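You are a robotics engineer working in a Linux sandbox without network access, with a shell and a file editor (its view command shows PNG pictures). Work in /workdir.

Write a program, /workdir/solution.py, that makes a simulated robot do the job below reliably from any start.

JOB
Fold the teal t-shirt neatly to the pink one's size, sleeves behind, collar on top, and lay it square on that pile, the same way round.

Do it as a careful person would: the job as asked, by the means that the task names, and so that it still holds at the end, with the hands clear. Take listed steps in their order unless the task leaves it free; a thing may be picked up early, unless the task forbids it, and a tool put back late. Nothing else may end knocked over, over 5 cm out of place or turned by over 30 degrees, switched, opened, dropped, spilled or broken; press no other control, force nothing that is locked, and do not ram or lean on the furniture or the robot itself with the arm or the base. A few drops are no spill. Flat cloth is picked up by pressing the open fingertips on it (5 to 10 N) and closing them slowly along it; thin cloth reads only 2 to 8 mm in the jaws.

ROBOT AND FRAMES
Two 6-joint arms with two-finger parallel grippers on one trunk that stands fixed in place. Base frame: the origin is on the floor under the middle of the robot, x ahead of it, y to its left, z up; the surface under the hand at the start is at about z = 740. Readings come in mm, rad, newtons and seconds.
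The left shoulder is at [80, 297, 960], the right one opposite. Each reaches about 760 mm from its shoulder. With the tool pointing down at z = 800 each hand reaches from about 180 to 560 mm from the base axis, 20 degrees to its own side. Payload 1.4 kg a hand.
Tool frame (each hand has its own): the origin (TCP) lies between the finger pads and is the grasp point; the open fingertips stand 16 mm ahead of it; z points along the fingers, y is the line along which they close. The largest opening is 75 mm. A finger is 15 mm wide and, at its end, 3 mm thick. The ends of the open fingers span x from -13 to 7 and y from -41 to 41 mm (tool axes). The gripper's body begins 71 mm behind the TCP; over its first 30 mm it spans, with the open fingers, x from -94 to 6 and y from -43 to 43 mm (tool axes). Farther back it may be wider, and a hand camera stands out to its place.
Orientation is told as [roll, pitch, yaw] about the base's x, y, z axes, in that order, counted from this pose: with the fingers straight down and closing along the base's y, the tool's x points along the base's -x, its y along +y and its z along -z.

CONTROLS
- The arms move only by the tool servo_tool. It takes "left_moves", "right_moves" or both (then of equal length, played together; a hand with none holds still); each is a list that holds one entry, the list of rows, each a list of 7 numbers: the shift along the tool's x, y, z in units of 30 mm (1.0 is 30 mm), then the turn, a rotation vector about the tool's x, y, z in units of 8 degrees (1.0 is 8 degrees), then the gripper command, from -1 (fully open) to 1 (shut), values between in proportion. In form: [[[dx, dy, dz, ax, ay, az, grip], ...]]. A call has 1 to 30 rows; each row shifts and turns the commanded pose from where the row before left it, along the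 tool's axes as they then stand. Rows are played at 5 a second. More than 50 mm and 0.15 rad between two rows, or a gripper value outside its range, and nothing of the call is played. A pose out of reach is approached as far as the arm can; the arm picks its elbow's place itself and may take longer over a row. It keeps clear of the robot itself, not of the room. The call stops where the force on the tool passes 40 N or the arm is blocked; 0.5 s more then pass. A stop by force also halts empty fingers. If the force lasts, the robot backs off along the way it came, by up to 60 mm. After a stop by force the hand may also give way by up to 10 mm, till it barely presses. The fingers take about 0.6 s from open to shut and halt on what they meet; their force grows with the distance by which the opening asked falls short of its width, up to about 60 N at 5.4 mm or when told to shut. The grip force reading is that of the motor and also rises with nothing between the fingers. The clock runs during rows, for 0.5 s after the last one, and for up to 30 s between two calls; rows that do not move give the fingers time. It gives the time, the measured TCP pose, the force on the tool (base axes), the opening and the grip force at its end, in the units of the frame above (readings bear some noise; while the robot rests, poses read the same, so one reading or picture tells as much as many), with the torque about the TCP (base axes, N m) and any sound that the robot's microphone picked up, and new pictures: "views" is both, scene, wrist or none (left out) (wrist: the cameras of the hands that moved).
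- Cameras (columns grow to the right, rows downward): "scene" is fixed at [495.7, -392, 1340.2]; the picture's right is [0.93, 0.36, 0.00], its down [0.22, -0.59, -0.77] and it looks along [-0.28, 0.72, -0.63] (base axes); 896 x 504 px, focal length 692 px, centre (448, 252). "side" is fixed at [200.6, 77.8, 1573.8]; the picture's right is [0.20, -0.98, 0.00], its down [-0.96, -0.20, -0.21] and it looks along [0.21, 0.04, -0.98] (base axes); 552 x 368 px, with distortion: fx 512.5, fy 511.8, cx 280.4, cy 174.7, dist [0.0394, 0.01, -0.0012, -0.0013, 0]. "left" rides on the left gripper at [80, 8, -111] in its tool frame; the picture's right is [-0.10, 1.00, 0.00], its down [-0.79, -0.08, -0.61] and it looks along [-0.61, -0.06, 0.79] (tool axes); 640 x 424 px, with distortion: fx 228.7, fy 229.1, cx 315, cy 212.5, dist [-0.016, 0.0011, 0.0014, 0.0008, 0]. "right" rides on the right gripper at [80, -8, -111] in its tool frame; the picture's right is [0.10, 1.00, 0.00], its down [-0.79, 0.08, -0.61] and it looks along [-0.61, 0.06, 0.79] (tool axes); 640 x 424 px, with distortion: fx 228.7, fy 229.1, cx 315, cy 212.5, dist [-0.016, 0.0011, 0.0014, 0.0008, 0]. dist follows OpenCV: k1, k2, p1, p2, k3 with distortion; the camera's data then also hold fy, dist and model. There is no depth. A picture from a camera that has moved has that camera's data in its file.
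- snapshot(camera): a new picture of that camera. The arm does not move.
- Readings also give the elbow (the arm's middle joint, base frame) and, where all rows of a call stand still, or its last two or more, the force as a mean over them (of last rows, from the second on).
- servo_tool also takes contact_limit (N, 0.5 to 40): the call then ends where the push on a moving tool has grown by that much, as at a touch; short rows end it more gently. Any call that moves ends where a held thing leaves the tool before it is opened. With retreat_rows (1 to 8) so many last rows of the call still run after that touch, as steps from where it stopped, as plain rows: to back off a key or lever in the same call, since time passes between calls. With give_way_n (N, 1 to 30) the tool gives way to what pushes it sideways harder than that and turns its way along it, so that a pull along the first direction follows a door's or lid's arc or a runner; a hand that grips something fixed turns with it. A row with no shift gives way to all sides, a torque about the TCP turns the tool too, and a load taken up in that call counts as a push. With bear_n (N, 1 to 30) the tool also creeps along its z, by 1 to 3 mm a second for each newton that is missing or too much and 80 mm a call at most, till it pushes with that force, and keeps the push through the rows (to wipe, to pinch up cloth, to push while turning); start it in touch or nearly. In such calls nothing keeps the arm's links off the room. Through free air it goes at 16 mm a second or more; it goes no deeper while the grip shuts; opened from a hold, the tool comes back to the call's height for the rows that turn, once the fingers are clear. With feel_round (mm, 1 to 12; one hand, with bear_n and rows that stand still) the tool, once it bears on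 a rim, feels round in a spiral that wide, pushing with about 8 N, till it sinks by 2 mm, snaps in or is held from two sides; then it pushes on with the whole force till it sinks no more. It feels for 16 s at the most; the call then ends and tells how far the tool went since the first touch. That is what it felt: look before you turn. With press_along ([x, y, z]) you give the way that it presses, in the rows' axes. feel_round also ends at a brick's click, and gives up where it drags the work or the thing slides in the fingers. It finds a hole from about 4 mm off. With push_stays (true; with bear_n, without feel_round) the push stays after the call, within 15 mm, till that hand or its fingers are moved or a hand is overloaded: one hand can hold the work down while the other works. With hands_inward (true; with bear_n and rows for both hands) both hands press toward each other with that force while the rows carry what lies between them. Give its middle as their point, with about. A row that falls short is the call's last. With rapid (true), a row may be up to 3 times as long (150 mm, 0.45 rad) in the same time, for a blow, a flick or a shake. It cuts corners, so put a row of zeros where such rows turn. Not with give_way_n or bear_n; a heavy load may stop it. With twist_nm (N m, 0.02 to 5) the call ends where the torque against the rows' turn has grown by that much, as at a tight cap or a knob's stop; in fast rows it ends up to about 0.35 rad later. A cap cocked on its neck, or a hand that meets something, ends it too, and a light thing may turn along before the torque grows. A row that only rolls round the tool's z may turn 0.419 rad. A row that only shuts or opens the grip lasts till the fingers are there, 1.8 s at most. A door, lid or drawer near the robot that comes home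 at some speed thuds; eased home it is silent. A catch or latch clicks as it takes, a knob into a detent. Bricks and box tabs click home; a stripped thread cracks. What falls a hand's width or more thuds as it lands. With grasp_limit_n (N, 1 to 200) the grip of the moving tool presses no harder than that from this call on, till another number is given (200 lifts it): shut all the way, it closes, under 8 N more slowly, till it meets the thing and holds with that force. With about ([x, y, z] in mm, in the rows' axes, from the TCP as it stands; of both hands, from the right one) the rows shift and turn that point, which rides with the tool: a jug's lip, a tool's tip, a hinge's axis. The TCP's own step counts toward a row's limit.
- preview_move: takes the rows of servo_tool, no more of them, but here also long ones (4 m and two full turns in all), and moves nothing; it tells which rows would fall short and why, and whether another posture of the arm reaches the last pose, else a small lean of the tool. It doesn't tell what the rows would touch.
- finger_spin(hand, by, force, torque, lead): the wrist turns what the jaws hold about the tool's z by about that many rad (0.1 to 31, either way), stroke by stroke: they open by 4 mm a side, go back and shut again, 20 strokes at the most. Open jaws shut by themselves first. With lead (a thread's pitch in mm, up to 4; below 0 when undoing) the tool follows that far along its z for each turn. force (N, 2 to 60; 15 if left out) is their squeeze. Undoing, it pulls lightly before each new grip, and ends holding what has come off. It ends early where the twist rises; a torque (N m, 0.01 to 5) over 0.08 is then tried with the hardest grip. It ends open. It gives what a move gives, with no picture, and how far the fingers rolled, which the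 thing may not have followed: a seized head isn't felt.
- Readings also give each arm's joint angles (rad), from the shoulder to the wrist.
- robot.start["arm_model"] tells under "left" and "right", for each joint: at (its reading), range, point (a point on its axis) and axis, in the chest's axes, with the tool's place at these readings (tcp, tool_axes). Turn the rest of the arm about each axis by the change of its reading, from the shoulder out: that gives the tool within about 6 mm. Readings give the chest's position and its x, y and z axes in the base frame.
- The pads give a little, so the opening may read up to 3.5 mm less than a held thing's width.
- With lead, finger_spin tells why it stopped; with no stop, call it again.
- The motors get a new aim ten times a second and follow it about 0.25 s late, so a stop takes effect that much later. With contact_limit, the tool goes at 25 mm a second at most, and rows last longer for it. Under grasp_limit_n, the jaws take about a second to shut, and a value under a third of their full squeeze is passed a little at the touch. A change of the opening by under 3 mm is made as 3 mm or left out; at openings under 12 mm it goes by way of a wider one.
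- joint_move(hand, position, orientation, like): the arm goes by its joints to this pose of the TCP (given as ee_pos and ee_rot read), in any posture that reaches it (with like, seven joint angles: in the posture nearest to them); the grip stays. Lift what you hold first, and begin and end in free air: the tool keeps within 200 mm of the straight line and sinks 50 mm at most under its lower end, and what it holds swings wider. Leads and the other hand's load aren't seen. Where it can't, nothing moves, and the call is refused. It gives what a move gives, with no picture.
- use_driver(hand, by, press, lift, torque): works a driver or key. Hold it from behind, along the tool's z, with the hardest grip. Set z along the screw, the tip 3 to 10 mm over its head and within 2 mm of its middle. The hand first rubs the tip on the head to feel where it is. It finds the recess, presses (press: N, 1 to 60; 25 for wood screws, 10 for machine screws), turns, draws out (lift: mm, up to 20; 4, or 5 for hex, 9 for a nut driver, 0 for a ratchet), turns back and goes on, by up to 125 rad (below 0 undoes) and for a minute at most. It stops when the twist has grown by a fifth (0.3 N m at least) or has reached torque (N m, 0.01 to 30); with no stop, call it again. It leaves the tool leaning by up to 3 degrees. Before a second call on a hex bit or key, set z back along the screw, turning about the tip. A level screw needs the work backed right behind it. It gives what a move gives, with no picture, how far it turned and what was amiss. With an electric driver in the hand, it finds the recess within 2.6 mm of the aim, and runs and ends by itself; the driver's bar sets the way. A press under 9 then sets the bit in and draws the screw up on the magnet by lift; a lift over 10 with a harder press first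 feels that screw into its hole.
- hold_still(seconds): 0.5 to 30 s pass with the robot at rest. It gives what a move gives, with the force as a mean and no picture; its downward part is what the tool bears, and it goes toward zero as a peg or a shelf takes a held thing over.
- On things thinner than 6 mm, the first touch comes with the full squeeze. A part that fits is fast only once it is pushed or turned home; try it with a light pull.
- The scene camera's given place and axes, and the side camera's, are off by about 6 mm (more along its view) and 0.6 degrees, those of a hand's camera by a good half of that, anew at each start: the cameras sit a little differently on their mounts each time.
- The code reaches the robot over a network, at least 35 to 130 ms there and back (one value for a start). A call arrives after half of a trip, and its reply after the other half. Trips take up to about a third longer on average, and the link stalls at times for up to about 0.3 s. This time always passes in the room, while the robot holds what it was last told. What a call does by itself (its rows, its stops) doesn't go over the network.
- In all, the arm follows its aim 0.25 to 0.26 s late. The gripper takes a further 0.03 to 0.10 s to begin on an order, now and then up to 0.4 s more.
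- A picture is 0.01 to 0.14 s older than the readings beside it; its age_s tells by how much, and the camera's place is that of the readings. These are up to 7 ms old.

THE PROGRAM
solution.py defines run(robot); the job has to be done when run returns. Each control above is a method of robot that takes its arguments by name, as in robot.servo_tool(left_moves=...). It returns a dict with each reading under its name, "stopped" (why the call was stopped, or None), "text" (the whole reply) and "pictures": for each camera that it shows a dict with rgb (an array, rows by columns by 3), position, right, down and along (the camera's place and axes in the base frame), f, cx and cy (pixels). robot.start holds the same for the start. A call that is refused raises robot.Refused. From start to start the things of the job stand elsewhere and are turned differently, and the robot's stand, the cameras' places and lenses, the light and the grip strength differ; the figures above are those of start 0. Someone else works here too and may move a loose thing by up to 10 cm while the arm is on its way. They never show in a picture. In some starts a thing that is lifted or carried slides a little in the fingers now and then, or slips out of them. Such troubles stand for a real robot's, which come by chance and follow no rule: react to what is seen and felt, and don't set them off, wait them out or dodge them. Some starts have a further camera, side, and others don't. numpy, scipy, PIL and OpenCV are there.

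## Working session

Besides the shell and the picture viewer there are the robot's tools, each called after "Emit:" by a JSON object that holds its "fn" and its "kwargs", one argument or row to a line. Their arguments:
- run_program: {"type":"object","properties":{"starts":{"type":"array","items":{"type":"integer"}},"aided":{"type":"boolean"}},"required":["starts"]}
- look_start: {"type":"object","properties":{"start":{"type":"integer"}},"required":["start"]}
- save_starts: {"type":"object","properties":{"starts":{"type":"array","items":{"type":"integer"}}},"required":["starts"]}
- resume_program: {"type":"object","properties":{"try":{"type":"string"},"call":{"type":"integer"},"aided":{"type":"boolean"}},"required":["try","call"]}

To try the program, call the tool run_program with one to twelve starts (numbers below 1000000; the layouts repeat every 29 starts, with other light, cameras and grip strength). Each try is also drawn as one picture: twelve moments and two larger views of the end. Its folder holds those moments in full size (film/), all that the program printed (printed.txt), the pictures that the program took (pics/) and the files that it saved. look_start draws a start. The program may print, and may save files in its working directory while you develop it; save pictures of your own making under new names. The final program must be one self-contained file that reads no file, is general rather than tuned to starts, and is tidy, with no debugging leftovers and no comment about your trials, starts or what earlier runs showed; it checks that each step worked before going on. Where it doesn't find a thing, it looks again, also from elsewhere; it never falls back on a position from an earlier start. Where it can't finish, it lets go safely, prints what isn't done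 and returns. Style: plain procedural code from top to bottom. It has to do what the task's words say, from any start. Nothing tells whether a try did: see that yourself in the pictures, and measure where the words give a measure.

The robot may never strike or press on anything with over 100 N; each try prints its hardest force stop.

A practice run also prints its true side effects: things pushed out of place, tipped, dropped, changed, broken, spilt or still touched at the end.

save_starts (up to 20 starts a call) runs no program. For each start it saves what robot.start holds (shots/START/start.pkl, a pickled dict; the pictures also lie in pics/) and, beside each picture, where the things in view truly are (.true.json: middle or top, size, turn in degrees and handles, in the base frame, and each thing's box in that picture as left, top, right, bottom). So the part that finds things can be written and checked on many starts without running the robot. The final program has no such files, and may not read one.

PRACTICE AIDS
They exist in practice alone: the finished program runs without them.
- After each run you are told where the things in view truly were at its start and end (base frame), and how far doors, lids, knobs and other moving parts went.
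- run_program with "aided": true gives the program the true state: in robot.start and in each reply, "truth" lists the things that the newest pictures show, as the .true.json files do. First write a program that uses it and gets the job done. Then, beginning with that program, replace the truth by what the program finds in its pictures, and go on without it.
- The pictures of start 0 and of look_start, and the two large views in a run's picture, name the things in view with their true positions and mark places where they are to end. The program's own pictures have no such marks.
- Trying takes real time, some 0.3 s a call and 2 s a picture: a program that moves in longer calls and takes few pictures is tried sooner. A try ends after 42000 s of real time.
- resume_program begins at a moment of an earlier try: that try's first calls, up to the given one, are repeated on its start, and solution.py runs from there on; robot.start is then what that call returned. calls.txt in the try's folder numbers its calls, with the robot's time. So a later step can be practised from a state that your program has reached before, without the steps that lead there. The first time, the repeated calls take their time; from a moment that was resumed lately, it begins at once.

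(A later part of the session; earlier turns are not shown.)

View /workdir/pics/all_scene.png

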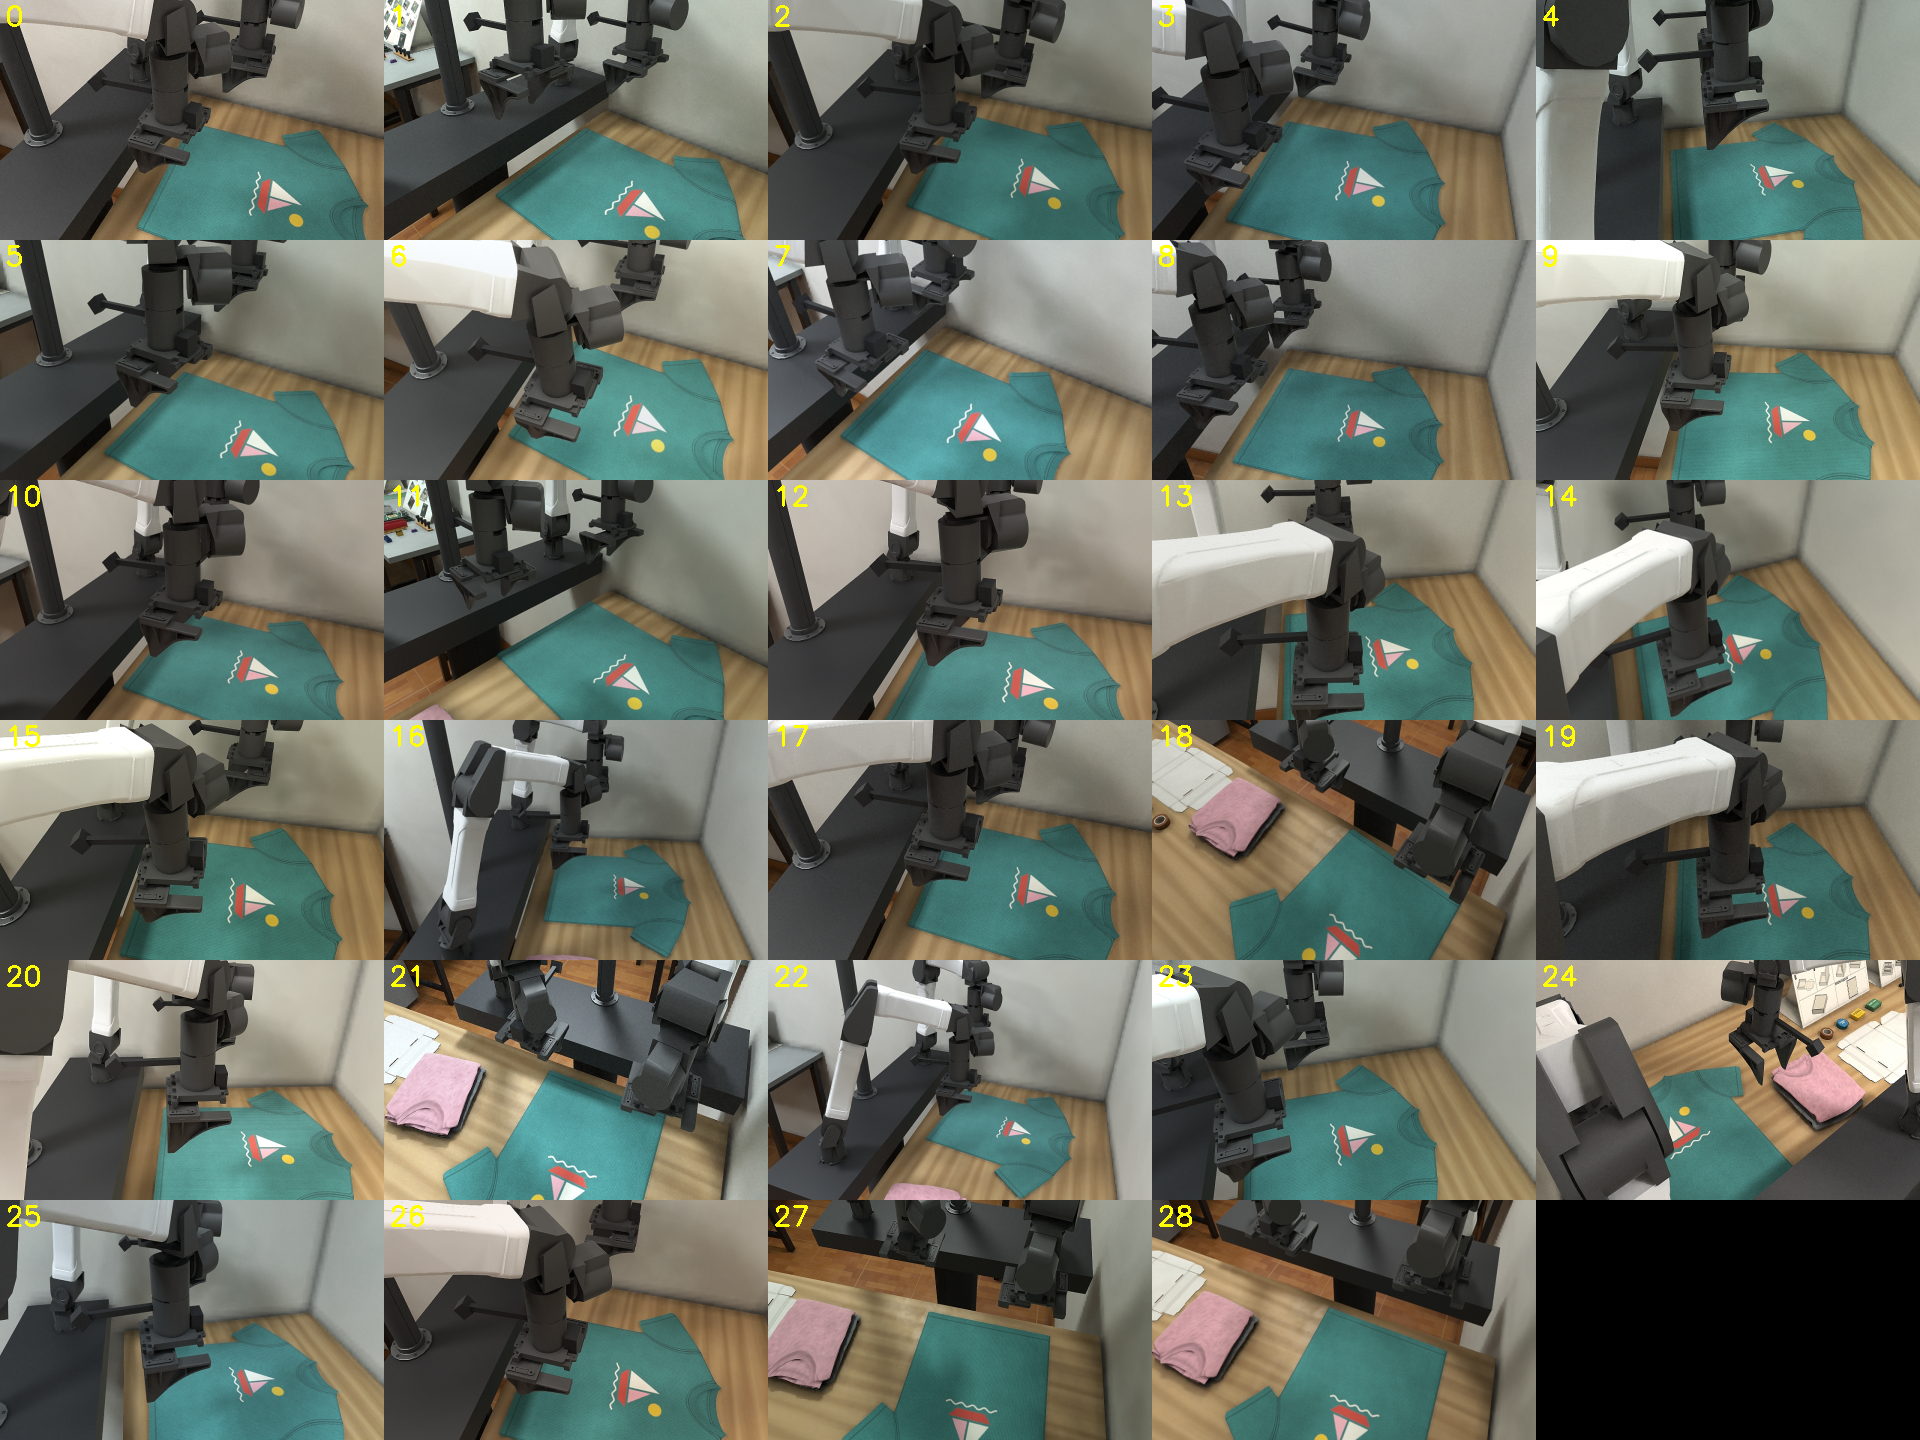

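View /workdir/pics/all_right.png

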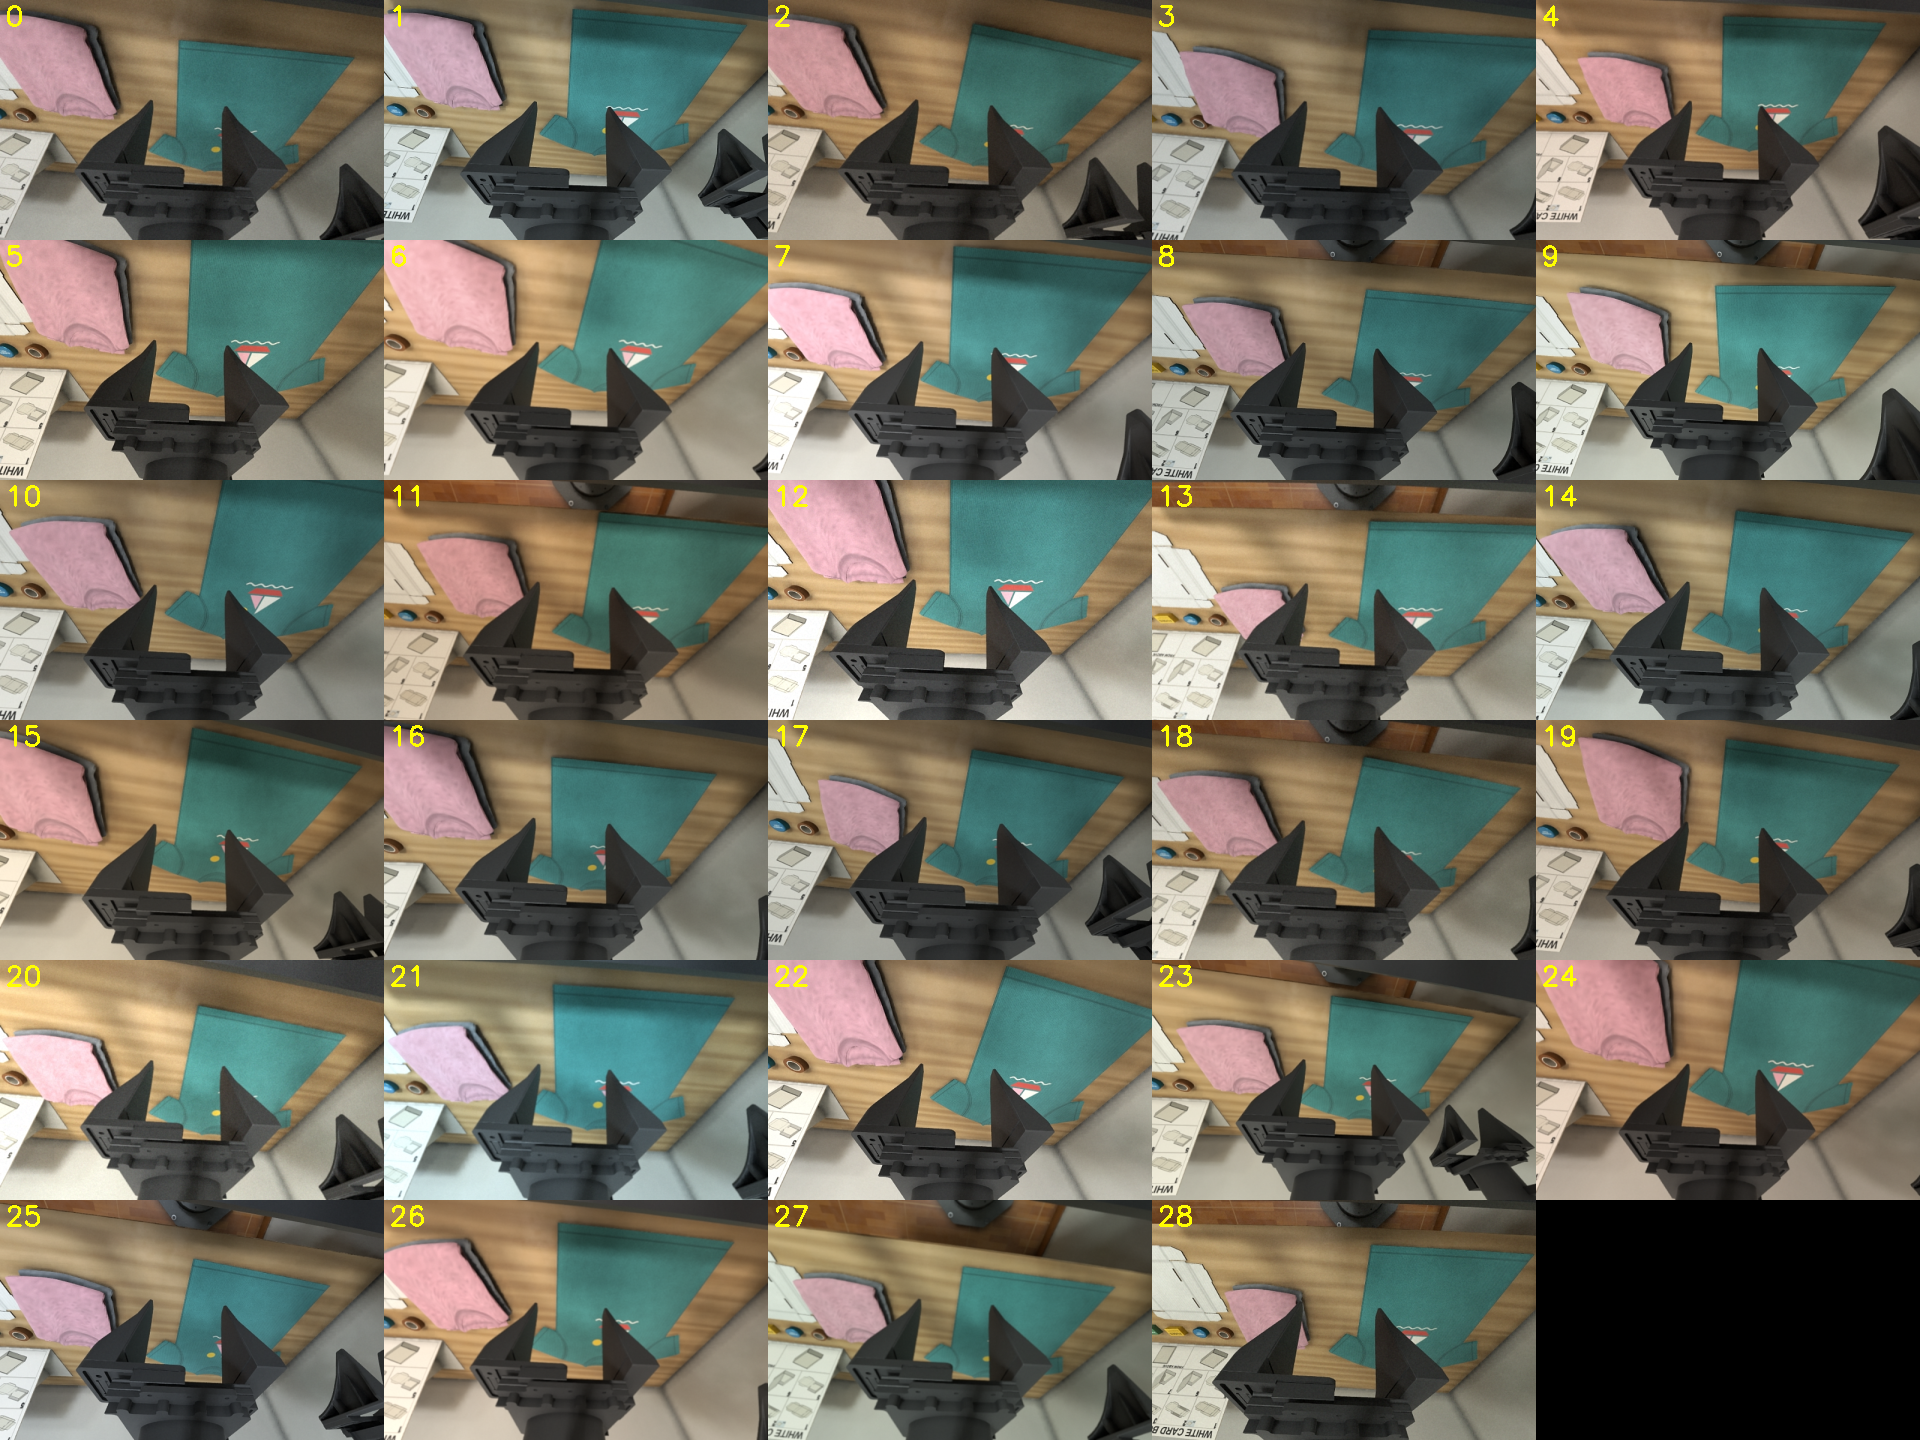

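View /workdir/pics/all_side.png

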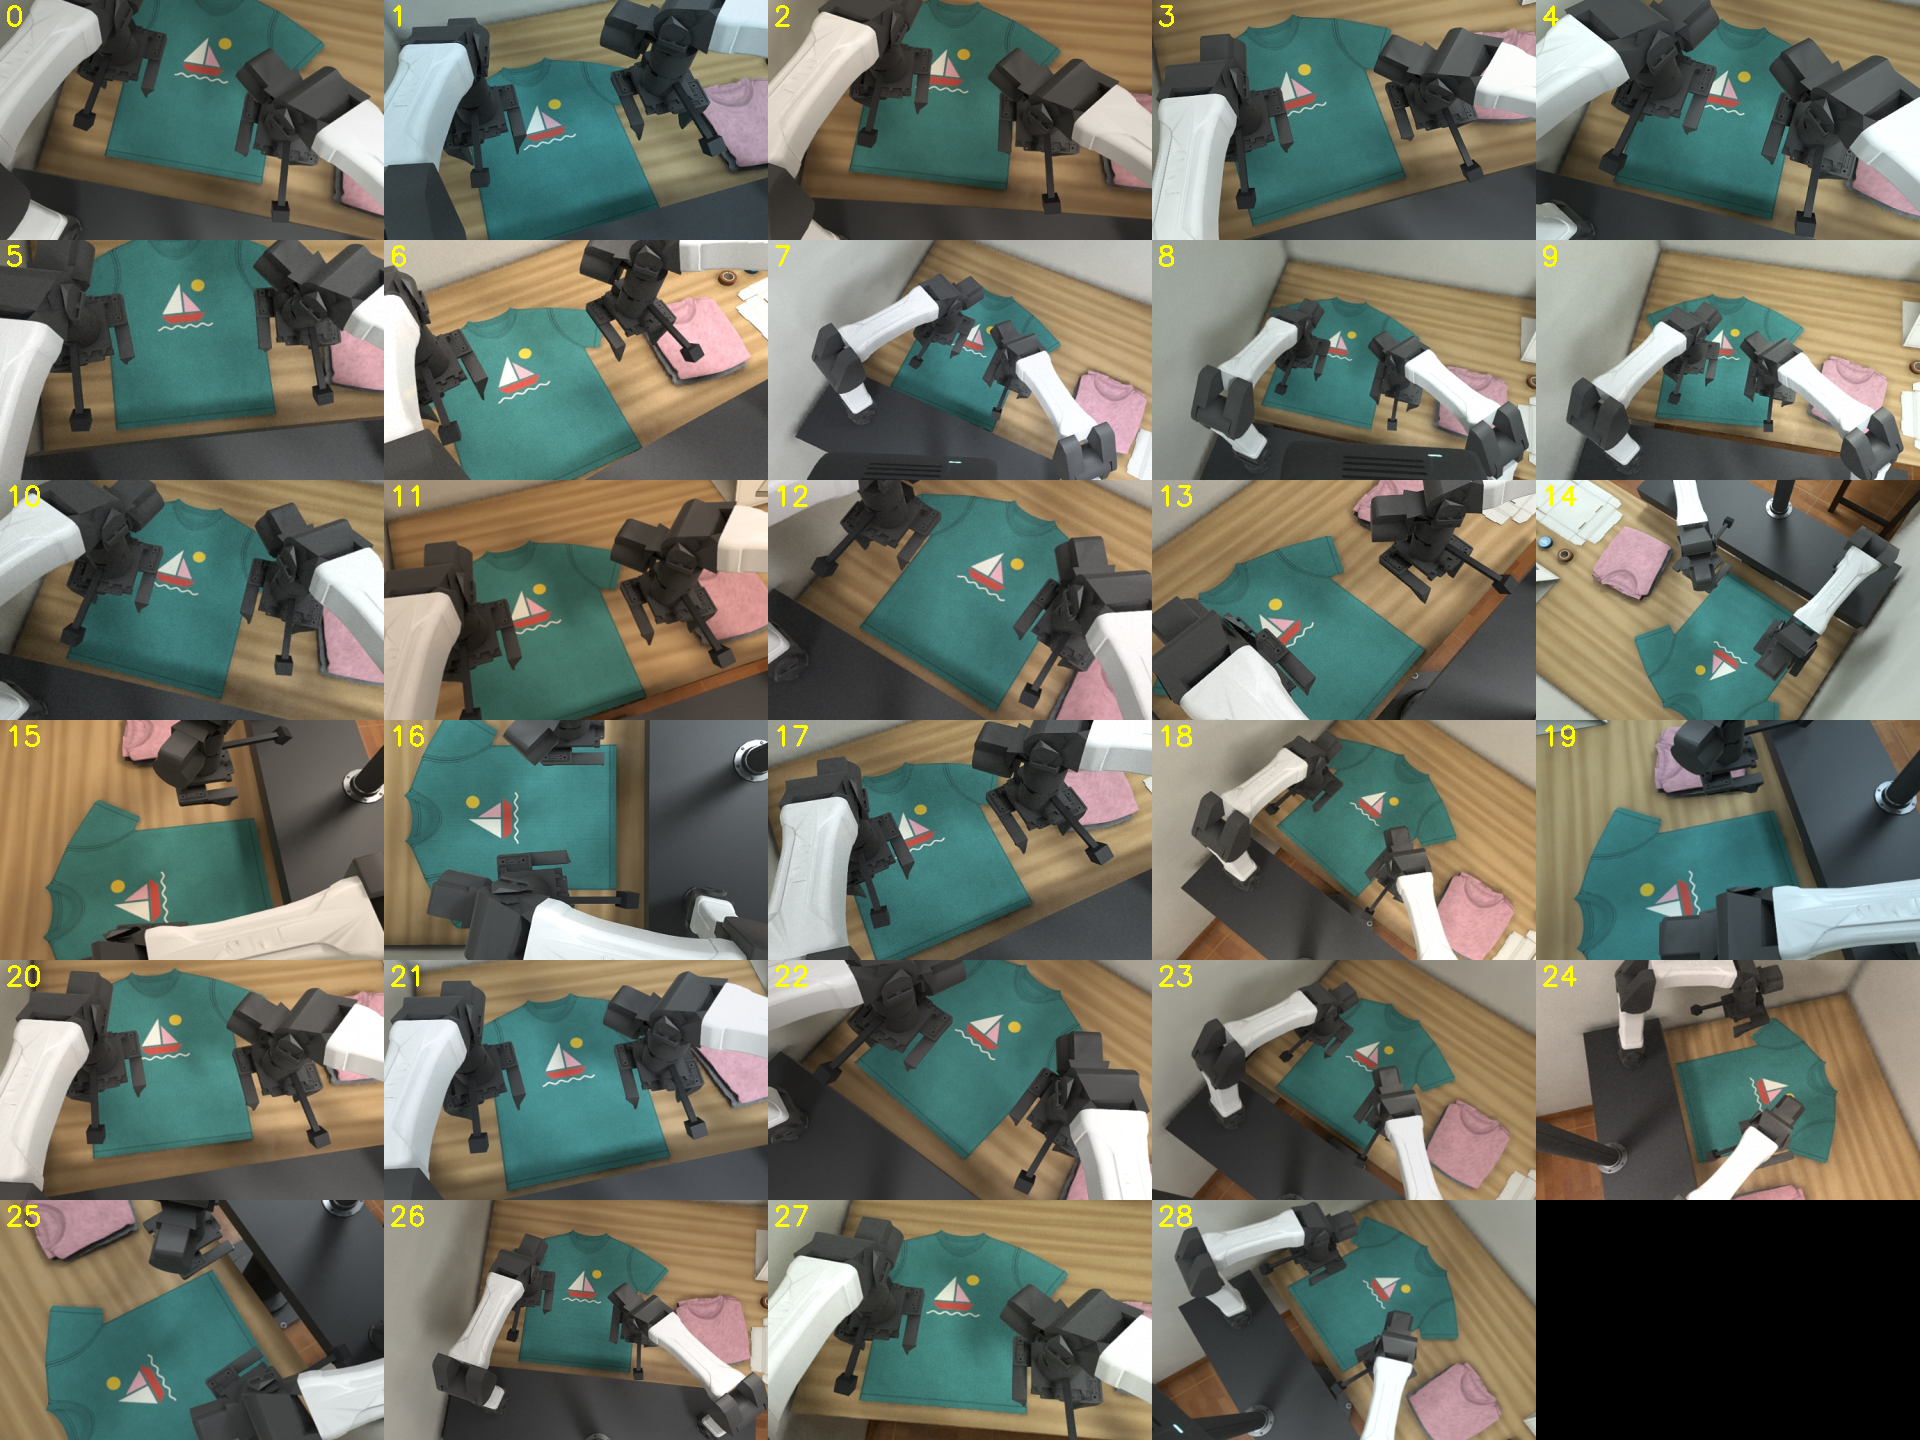

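```bash
mkdir -p /workdir/dev; cd /workdir; cat > dev/base.py <<'E'
import time, pickle
import numpy as np, cv2
from scipy.spatial.transform import Rotation as Rot, Slerp
np.set_printoptions(precision=1, suppress=True, linewidth=200)
R0 = np.diag([-1.0, 1.0, -1.0])
HANDS = ('left', 'right')
def pose(r, h):
    return np.array(r[h + '_ee_pos'], float), Rot.from_euler('xyz', r[h + '_ee_rot']).as_matrix() @ R0
def ori(yaw=0, tilt=0, roll=0):
    """yaw about z; tilt>0 points the fingers away (along the yaw direction)"""
    return Rot.from_euler('ZYX', [yaw, -tilt, roll], degrees=True).as_matrix() @ R0
def grip(w): return float(np.clip(1 - 2 * w / 75.0, -1, 1))
def rows_for(p0, Ra, path):
    rows = []
    for p, R, w in path:
        rows.append([*(Ra.T @ (p - p0) / 30.0), *(Rot.from_matrix(Ra.T @ R).as_rotvec() / np.radians(8)), grip(w)])
        p0, Ra = p, R
    return [[float(v) for v in r] for r in rows]
def line(p0, Ra, p1, Rb, w, n):
    rv = Rot.from_matrix(Ra.T @ Rb).as_rotvec()
    return [(p0 + (p1 - p0) * t, Ra @ Rot.from_rotvec(rv * t).as_matrix(), w) for t in np.arange(1, n + 1) / n]
def show(tag, r, hands=HANDS):
    for h in hands:
        print('%-10s t=%.1f %s' % (tag, r['clock'], h[0]), np.array(r[h + '_ee_pos']), np.degrees(r[h + '_ee_rot']), 'F', np.array(r[h + '_ft_force']), 'w', r[h + '_grip_width'], 'gf', r[h + '_grasp_force'], r['stopped'] or '')
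E
cat > dev/e1.py <<'E'
def run(robot):
    t0=time.time()
    r = robot.start
    show('start', r)
    print([t for t in r.get('truth',[])][:1])
    # null moves: does the command restart from the reading?
    for i in range(2):
        r = robot.servo_tool(left_moves=[[[0,0,0,0,0,0,-1]]], right_moves=[[[0,0,0,0,0,0,-1]]]); show('null', r)
    print(r['text'])
    p, R = pose(r, 'left'); q, S = pose(r, 'right')
    tl, tr = np.array([260., 230, 800]), np.array([260., 10, 800])
    r = robot.servo_tool(left_moves=[rows_for(p, R, line(p, R, tl, ori(), 40, 8))], right_moves=[rows_for(q, S, line(q, S, tr, ori(), 40, 8))], views='both'); show('above', r)
    print('wall', time.time()-t0)
    for i in range(2):
        r = robot.servo_tool(left_moves=[[[0,0,0,0,0,0,grip(40)]]], right_moves=[[[0,0,0,0,0,0,grip(40)]]]); show('null', r)
    r = robot.servo_tool(left_moves=[[[0,0,1.0,0,0,0,grip(40)]]], right_moves=[[[0,0,1.0,0,0,0,grip(40)]]]); show('down', r)
    still = lambda w, n: [[[0,0,0,0,0,0,grip(w)]]*n]
    r = robot.servo_tool(left_moves=still(40,10), right_moves=still(40,10), bear_n=7, views='wrist'); show('bear', r)
    print(r['text'])
    cl = [[[0,0,0,0,0,0,grip(w)] for w in list(np.linspace(36,0,10))+[0,0]]]
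    r = robot.servo_tool(left_moves=cl, right_moves=cl, bear_n=7, views='both'); show('close', r)
    print(r['text'])
    print('wall', time.time()-t0)
    up = [[[0,0,-0.5,0,0,0,1]]*4]
    r = robot.servo_tool(left_moves=up, right_moves=up, views='both'); show('up', r)
    up = [[[-0.5,0,-0.8,0,0,0,1]]*9]
    r = robot.servo_tool(left_moves=up, right_moves=up, views='both'); show('up', r)
    robot.snapshot(camera='side')
    print(r['text'])
    print(r.get('truth'))
    print('wall', time.time()-t0)
E
cat dev/base.py dev/e1.py > solution.py
```

```text
(no output)
```

Emit:
{"fn": "run_program", "kwargs": {
  "starts": [0],
  "aided": true
}}

```text
start 0: the program ran to its end; ended at 16 s after 11 calls; force stops 0; side effects: teal tee is still touched; picture: runs/004_start0/film.png
truly, at the start (base frame, mm): teal t-shirt middle [489.0, 122.0, 742.0], its own corners (two of the hem, then the upper outer ends) [[226.0, 299.0, 742.0], [233.0, -66.0, 743.0], [621.0, -150.0, 743.0], [610.0, 399.0, 743.0]], the middle of its top edge [713.0, 127.0, 742.0], 100% lying open; folded pink t-shirt middle [334.0, -323.0, 771.0], turned -90.0 degrees; folded grey t-shirt middle [331.0, -320.0, 750.0], turned -93.0 degrees
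truly, at the end (base frame, mm): teal t-shirt middle [496.0, 126.0, 806.0], its own corners (two of the hem, then the upper outer ends) [[330.0, 218.0, 909.0], [339.0, 15.0, 881.0], [584.0, -143.0, 742.0], [582.0, 399.0, 742.0]], the middle of its top edge [686.0, 129.0, 742.0], 74% lying open; folded pink t-shirt middle [334.0, -323.0, 771.0], turned -90.0 degrees; folded grey t-shirt middle [331.0, -320.0, 750.0], turned -93.0 degrees
_force: [-0.2, -0.9, 9.2]
right_mean force: [-0.8, -0.76, 8.68]
right_torque: [-0.02, -0.01, 0.0]
right_grip_width: 3.3
right_grasp_force: 37.1
right_joint angles: [0.897, 0.74, 0.0, 1.733, 0.635, 1.541, 0.897]
right_elbow: [183.0, -145.0, 1155.0]
left joints allow a turn about the tool's z of: [2.443, -1.745]
right joints allow a turn about the tool's z of: [1.047, -3.142]
chest position: [-0.1, -0.1, 960.1]
chest axes: [[1.0, 0.0, 0.0002], [0.0, 1.0, 0.0001], [-0.0002, -0.0001, 1.0]]
wall 188.38282346725464
up         t=14.2 l [263.  225.6 806.8] [-0.8 -0.5  0.1] F [ 0.7 -1.8 -1.9] w 2.6 gf 60.0 
up         t=14.2 r [262.   17.5 800.4] [ 2.2  0.4 -0.1] F [-1.2 -1.7 -0.3] w 3.3 gf 36.9 
up         t=16.2 l [366.5 223.4 975.9] [-0.6 -0.3  0. ] F [-4.9 -0.7 -2.3] w 2.6 gf 59.6 
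up         t=16.2 r [357.1  16.2 953.1] [ 1.8 -0.2 -0.2] F [-2.9 -2.5 -0.4] w 3.3 gf 36.2 
clock: 16.2
left_ee_pos: [366.5, 223.4, 975.9]
left_ee_rot: [-0.011, -0.005, 0.0]
left_ft_force: [-4.9, -0.7, -2.3]
left_torque: [-0.04, -0.06, 0.07]
left_grip_width: 2.6
left_grasp_force: 59.6
left_joint angles: [0.211, 0.326, 0.0, 1.457, 1.349, 1.56, 0.211]
left_elbow: [163.1, 278.2, 1209.8]
right_ee_pos: [357.1, 16.2, 953.1]
right_ee_rot: [0.031, -0.003, -0.004]
right_ft_force: [-2.9, -2.5, -0.4]
right_torque: [0.06, -0.02, 0.0]
right_grip_width: 3.3
right_grasp_force: 36.2
right_joint angles: [0.74, 0.819, 0.0, 0.782, 1.518, 1.55, 0.744]
right_elbow: [217.0, -157.1, 1139.9]
right hand out of reach, approached as far as the arm can: row 7 (row 7: joint 4 at its end (1 is at the shoulder); short by 20.0 mm and 0.0 rad)
left joints allow a turn about the tool's z of: [2.269, -1.92]
right joints allow a turn about the tool's z of: [1.222, 0.0]
chest position: [0.0, 0.0, 960.1]
chest axes: [[1.0, 0.0, 0.0], [0.0, 1.0, 0.0], [0.0, 0.0, 1.0]]
[{'name': 'teal t-shirt', 'centre': [496.0, 126.0, 806.0], 'corners': [[573.0, -150.0, 743.0], [705.0, 186.0, 742.0], [573.0, 405.0, 742.0], [324.0, 12.0, 939.0]], 'top_z': 974.0, 'own_corners': [[330.0, 217.0, 910.0], [339.0, 14.0, 881.0], [584.0, -143.0, 742.0], [584.0, 399.0, 742.0]], 'lies_open': 0.74, 'neck': [687.0, 128.0, 742.0]}, {'name': 'folded pink t-shirt', 'centre': [334.0, -323.0, 771.0], 'size': [215.0, 244.0, 21.0], 'yaw': -90.0, 'tilt': 0, 'foot_top_z': [761.0, 781.0]}, {'name': 'folded grey t-shirt', 'centre': [331.0, -320.0, 750.0], 'size': [215.0, 244.0, 21.0], 'yaw': -93.0, 'tilt': 0, 'foot_top_z': [738.0, 762.0]}]
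wall 302.8169159889221
```

```bash
cd /workdir/runs/004_start0; ls . pics film; cut -c1-220 printed.txt | head -80; cat calls.txt | cut -c1-200
```

```text
.:
calls.txt
film
film.png
pics
printed.txt
solution.py

film:
00_0s.png
01_4s.png
02_4s.png
03_9s.png
04_9s.png
05_13s.png
06_13s.png
07_14s.png
08_14s.png
09_16s.png
10_16s.png
11_16s.png

pics:
000_left.json
000_left.png
000_right.json
000_right.png
000_scene.json
000_scene.png
000_side.json
000_side.png
003_left.json
003_left.png
003_right.json
003_right.png
003_scene.json
003_scene.png
007_left.json
007_left.png
007_right.json
007_right.png
009_left.json
009_left.png
009_right.json
009_right.png
009_scene.json
009_scene.png
010_left.json
010_left.png
010_right.json
010_right.png
010_scene.json
010_scene.png
011_left.json
011_left.png
011_right.json
011_right.png
011_scene.json
011_scene.png
012_side.json
012_side.png
start      t=0.0 l [350.8 240.4 952.2] [-0.3  0.   0. ] F [-0.4  0.7 -0.1] w 74.9 gf 0.0 
start      t=0.0 r [272.7 -30.  951.8] [ 0.1 -0.5  0. ] F [ 0.2  0.1 -0.9] w 74.9 gf 0.0 
[{'name': 'teal t-shirt', 'centre': [489.0, 122.0, 742.0], 'corners': [[233.0, -66.0, 743.0], [621.0, -150.0, 743.0], [610.0, 399.0, 743.0], [226.0, 299.0, 742.0]], 'top_z': 748.0, 'own_corners': [[226.0, 299.0, 742.0], 
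null       t=0.8 l [350.7 240.7 952.2] [-0.3  0.   0. ] F [-0.3 -0.2  0.6] w 74.9 gf 0.1 
null       t=0.8 r [272.7 -29.8 951.8] [ 0.1 -0.5  0.1] F [-0.3  0.5 -0.8] w 74.9 gf 0.1 
null       t=1.6 l [350.7 240.7 952.2] [-0.3  0.   0. ] F [ 0.4 -0.4 -0.6] w 74.9 gf 0.1 
null       t=1.6 r [272.7 -29.8 951.8] [ 0.1 -0.5  0.1] F [ 0.   0.1 -0.1] w 74.9 gf 0.0 
clock: 1.6
left_ee_pos: [350.7, 240.7, 952.2]
left_ee_rot: [-0.005, 0.0, 0.0]
left_ft_force: [0.4, -0.4, -0.6]
left_mean force: [0.04, -0.03, 0.05]
left_torque: [-0.03, -0.04, 0.0]
left_grip_width: 74.9
left_grasp_force: 0.1
left_joint angles: [0.173, 0.264, 0.0, 1.635, 1.241, 1.566, 0.173]
left_elbow: [147.0, 284.9, 1214.9]
right_ee_pos: [272.7, -29.8, 951.8]
right_ee_rot: [0.002, -0.009, 0.002]
right_ft_force: [0.0, 0.1, -0.1]
right_mean force: [0.04, -0.12, -0.22]
right_torque: [0.01, 0.01, -0.03]
right_grip_width: 74.9
right_grasp_force: 0.0
right_joint angles: [0.813, 0.384, 0.0, 1.475, 1.276, 1.576, 0.812]
right_elbow: [141.8, -213.0, 1205.0]
left joints allow a turn about the tool's z of: [2.269, -1.92]
right joints allow a turn about the tool's z of: [1.222, -2.967]
chest position: [0.0, 0.0, 960.1]
chest axes: [[1.0, 0.0, 0.0], [0.0, 1.0, 0.0], [0.0, 0.0, 1.0]]
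above      t=3.8 l [263.  229.  801.1] [-0.1  0.   0. ] F [ 1.  -0.6  0.9] w 39.9 gf 0.2 
above      t=3.8 r [262.7   9.8 801.6] [ 0.2 -0.4  0.1] F [0.6 0.9 0.9] w 39.9 gf 0.1 
wall 10.507951259613037
null       t=4.6 l [262.9 229.1 801.2] [-0.2  0.   0. ] F [-0.1 -0.3  1.1] w 39.9 gf 0.0 
null       t=4.6 r [262.8   9.5 801.8] [ 0.2 -0.3  0.1] F [0.9 0.  0.3] w 39.9 gf 0.0 
null       t=5.5 l [262.9 229.1 801.2] [-0.2  0.   0. ] F [ 0.2  1.3 -0.2] w 39.9 gf 0.1 
null       t=5.5 r [262.7   9.5 801.7] [ 0.2 -0.3  0.1] F [0.2 0.5 0.5] w 39.9 gf 0.0 
down       t=6.2 l [261.7 228.3 770.9] [-0.2  0.   0. ] F [0.4 1.  1.4] w 39.9 gf 0.0 
down       t=6.2 r [262.5   7.9 771. ] [ 0.  -0.2  0. ] F [-1.6 -2.2  1.3] w 39.9 gf 0.0 
bear       t=8.8 l [262.2 227.8 757.4] [-0.2  0.   0. ] F [-0.1  0.5  9. ] w 39.9 gf 0.8 
bear       t=8.8 r [262.9   9.9 760.5] [ 0.3 -0.3  0.2] F [-1.1 -0.9  7. ] w 39.9 gf 0.0 
clock: 8.8
left_ee_pos: [262.2, 227.8, 757.4]
left_ee_rot: [-0.004, 0.0, 0.0]
left_ft_force: [-0.1, 0.5, 9.0]
left_mean force: [-0.34, 0.35, 5.98]
left_torque: [0.1, 0.02, 0.01]
left_grip_width: 39.9
left_grasp_force: 0.8
left_joint angles: [0.283, 0.368, 0.0, 2.419, 0.354, 1.569, 0.283]
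left_elbow: [170.0, 267.9, 1205.9]
right_ee_pos: [262.9, 9.9, 760.5]
right_ee_rot: [0.005, -0.005, 0.004]
right_ft_force: [-1.1, -0.9, 7.0]
right_mean force: [-0.59, -1.09, 4.98]
right_torque: [0.08, 0.02, 0.01]
right_grip_width: 39.9
right_grasp_force: 0.0
right_joint angles: [0.897, 0.728, 0.0, 1.749, 0.656, 1.571, 0.895]
right_elbow: [182.1, -147.0, 1156.9]
left joints allow a turn about the tool's z of: [2.269, -1.745]
right joints allow a turn about the tool's z of: [1.047, -2.269]
chest position: [-0.1, -0.1, 960.1]
chest axes: [[1.0, 0.0, 0.0001], [0.0, 1.0, 0.0001], [-0.0001, -0.0001, 1.0]]
close      t=12.7 l [262.4 226.2 757. ] [-0.5  0.2  0. ] F [ 1.2 -1.3 10.7] w 2.6 gf 60.3 
close      t=12.7 r [264.4  19.4 759.9] [2.5 0.2 0. ] F [-0.2 -0.9  9.2] w 3.3 gf 37.1 
clock: 12.7
left_ee_pos: [262.4, 226.2, 757.0]
left_ee_rot: [-0.009, 0.003, 0.0]
left_ft_force: [1.2, -1.3, 10.7]
left_mean force: [-0.03, -0.09, 9.84]
left_torque: [0.01, 0.01, 0.05]
left_grip_width: 2.6
left_grasp_force: 60.3
left_joint angles: [0.284, 0.372, 0.0, 2.414, 0.356, 1.56, 0.284]
left_elbow: [171.1, 267.0, 1205.9]
right_ee_pos: [264.4, 19.4, 759.9]
right_ee_rot: [0.043, 0.003, 0.0]
right_ft_force: [-0.2, -0.9, 9.2]
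right_mean force: [-0.8, -0.76, 8.68]
1 0.8 s servo_tool
2 1.6 s servo_tool
3 3.8 s servo_tool
4 4.6 s servo_tool
5 5.5 s servo_tool
6 6.2 s servo_tool
7 8.8 s servo_tool
8 12.7 s servo_tool
9 14.2 s servo_tool
10 16.2 s servo_tool
11 16.4 s snapshot
```

View /workdir/runs/004_start0/film.png

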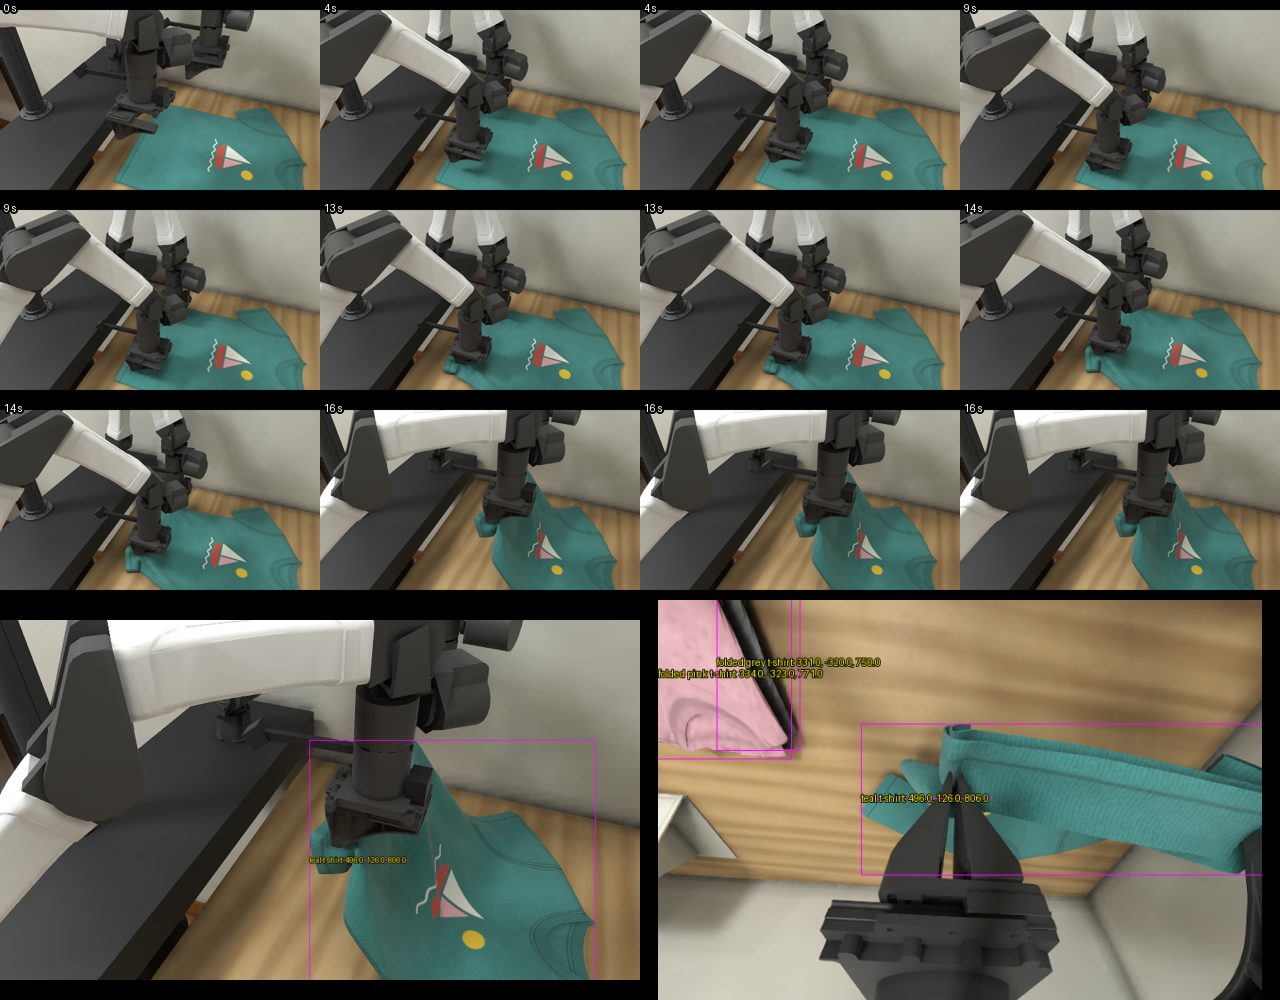

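View /workdir/pics/m.png

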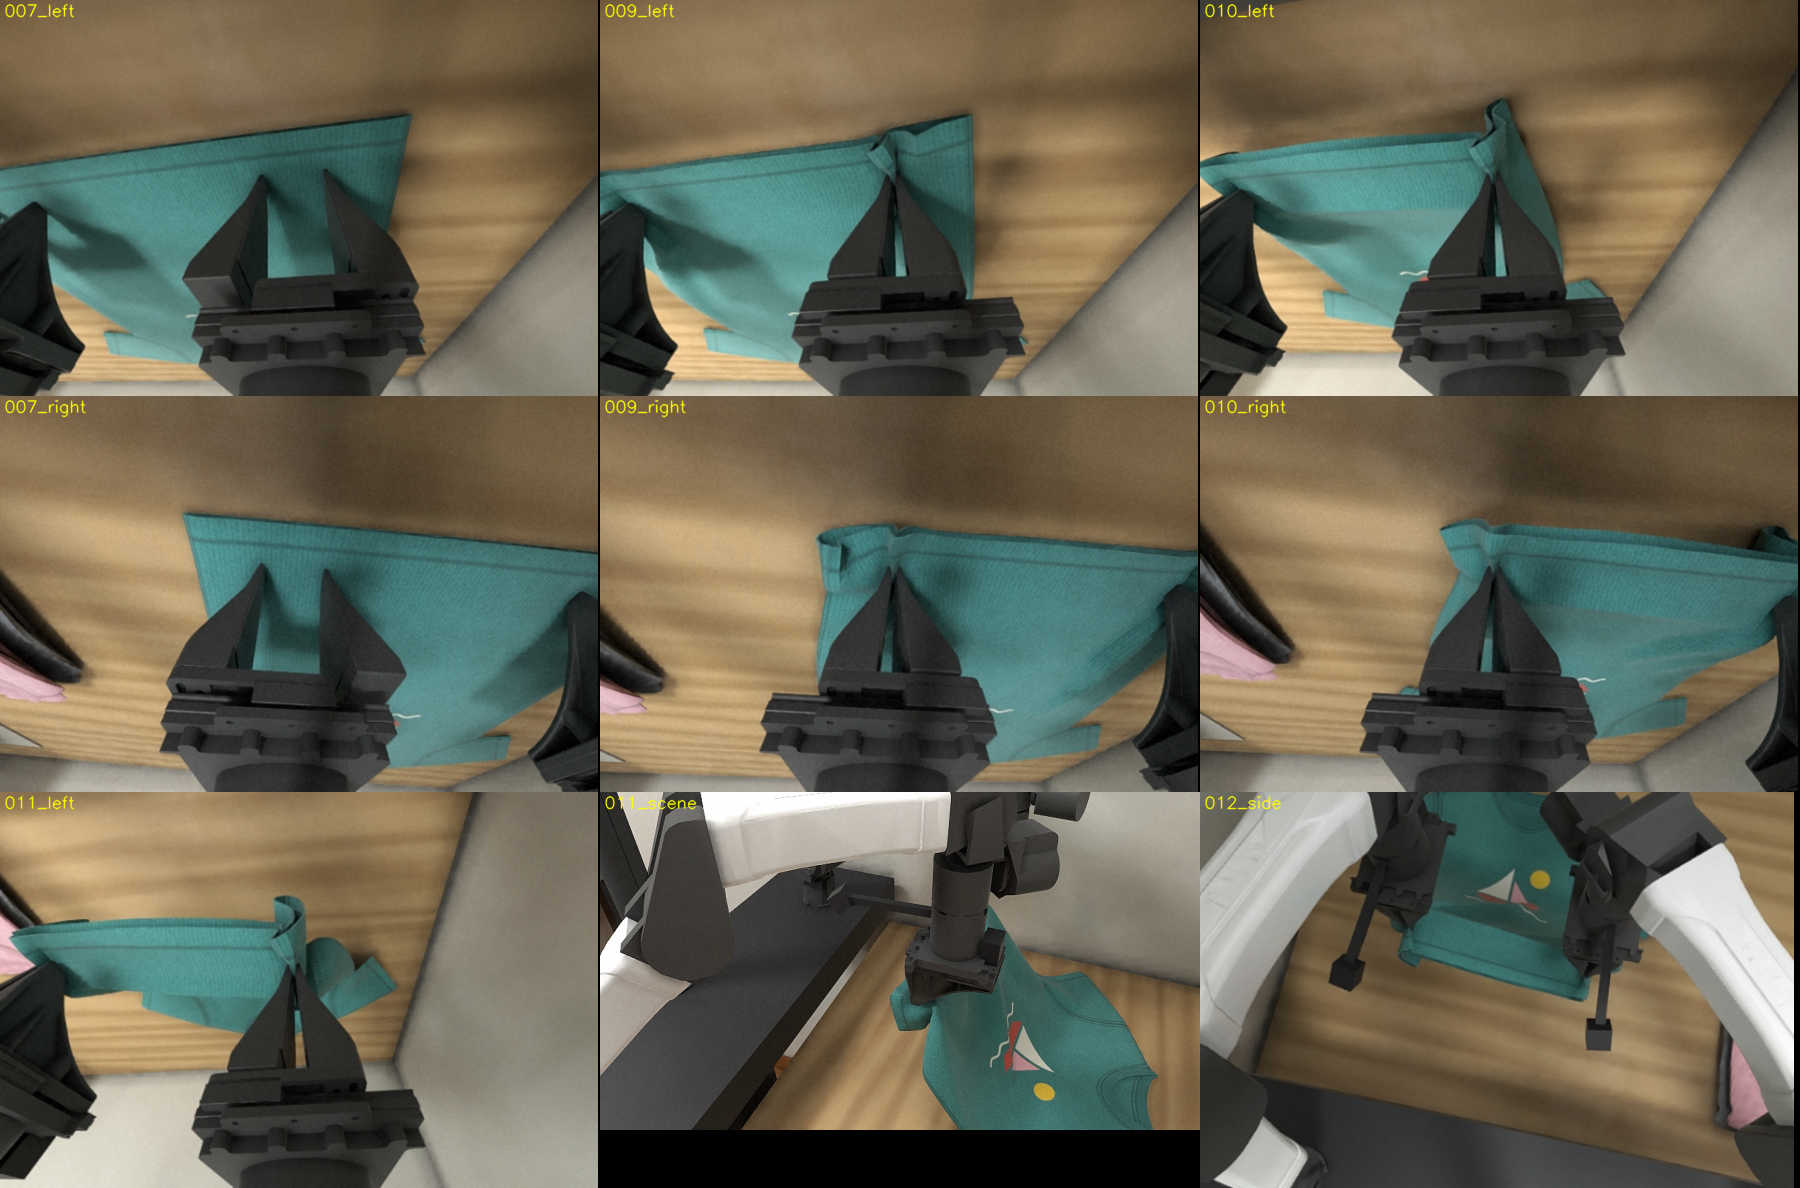

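```bash
cd /workdir; cat > dev/vis.py <<'E'
import numpy as np, cv2, json, pickle
from scipy.spatial.transform import Rotation as Rot
def cam_axes(c): return np.array([c['right'], c['down'], c['along']], float)
def project(c, P):
    q = (np.asarray(P, float) - c['position']) @ cam_axes(c).T
    z = np.maximum(q[..., 2], 1e-3); x, y = q[..., 0] / z, q[..., 1] / z
    k1, k2, p1, p2, k3 = c.get('dist', np.zeros(5))
    r2 = np.minimum(x * x + y * y, 6); g = 1 + r2 * (k1 + r2 * (k2 + r2 * k3))
    u = x * g + 2 * p1 * x * y + p2 * (r2 + 2 * x * x); v = y * g + p1 * (r2 + 2 * y * y) + 2 * p2 * x * y
    return np.stack([c['cx'] + c['f'] * u, c['cy'] + c.get('fy', c['f']) * v], -1)
def rays(c, uv):
    K = np.array([[c['f'], 0, c['cx']], [0, c.get('fy', c['f']), c['cy']], [0, 0, 1.]])
    n = cv2.undistortPoints(np.asarray(uv, np.float64).reshape(-1, 1, 2), K, np.array(c.get('dist', np.zeros(5)), float)).reshape(-1, 2)
    return np.c_[n, np.ones(len(n))]
def to_plane(c, uv, z):
    d = rays(c, uv) @ cam_axes(c); p = np.array(c['position'])
    return p + d * ((z - p[2]) / d[:, 2:3])
def top(c, z=742, x=(100, 850), y=(-550, 600), s=2.0):
    X, Y = np.meshgrid(np.arange(x[1], x[0], -s), np.arange(y[1], y[0], -s), indexing='ij')
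    uv = project(c, np.stack([X, Y, np.full_like(X, z)], -1)).astype(np.float32)
    return cv2.remap(c['rgb'], uv[..., 0], uv[..., 1], cv2.INTER_LINEAR)
def load(path):
    c = json.load(open(path[:-4] + '.json')); c = {k: (np.array(v) if isinstance(v, list) else v) for k, v in c.items()}
    c['rgb'] = cv2.imread(path)[:, :, ::-1].copy(); return c
def start(s): return pickle.load(open(f'/workdir/shots/{s}/start.pkl', 'rb'))
def truth(s): return {t['name']: t for t in json.load(open(f'/workdir/shots/{s}/pics/000_right.true.json'))['things']}
E
cat > dev/t1.py <<'E'
from vis import *
rows=[]
for s in (14,21,27):
    d=start(s); t=truth(s); ims=[]
    for c in ('scene','side','left','right'):
        im=top(d['pictures'][c],s=2.5)[:,:,::-1].copy()
        for p in t['teal t-shirt']['own_corners']+[t['teal t-shirt']['neck']]:
            cv2.circle(im,(int((600-p[1])/2.5),int((850-p[0])/2.5)),3,(0,0,255),-1)
        ims.append(im)
    rows.append(np.hstack(ims))
cv2.imwrite('/workdir/pics/m.png',np.vstack(rows))
E
cd dev; python3 t1.py
```

```text
(no output)
```

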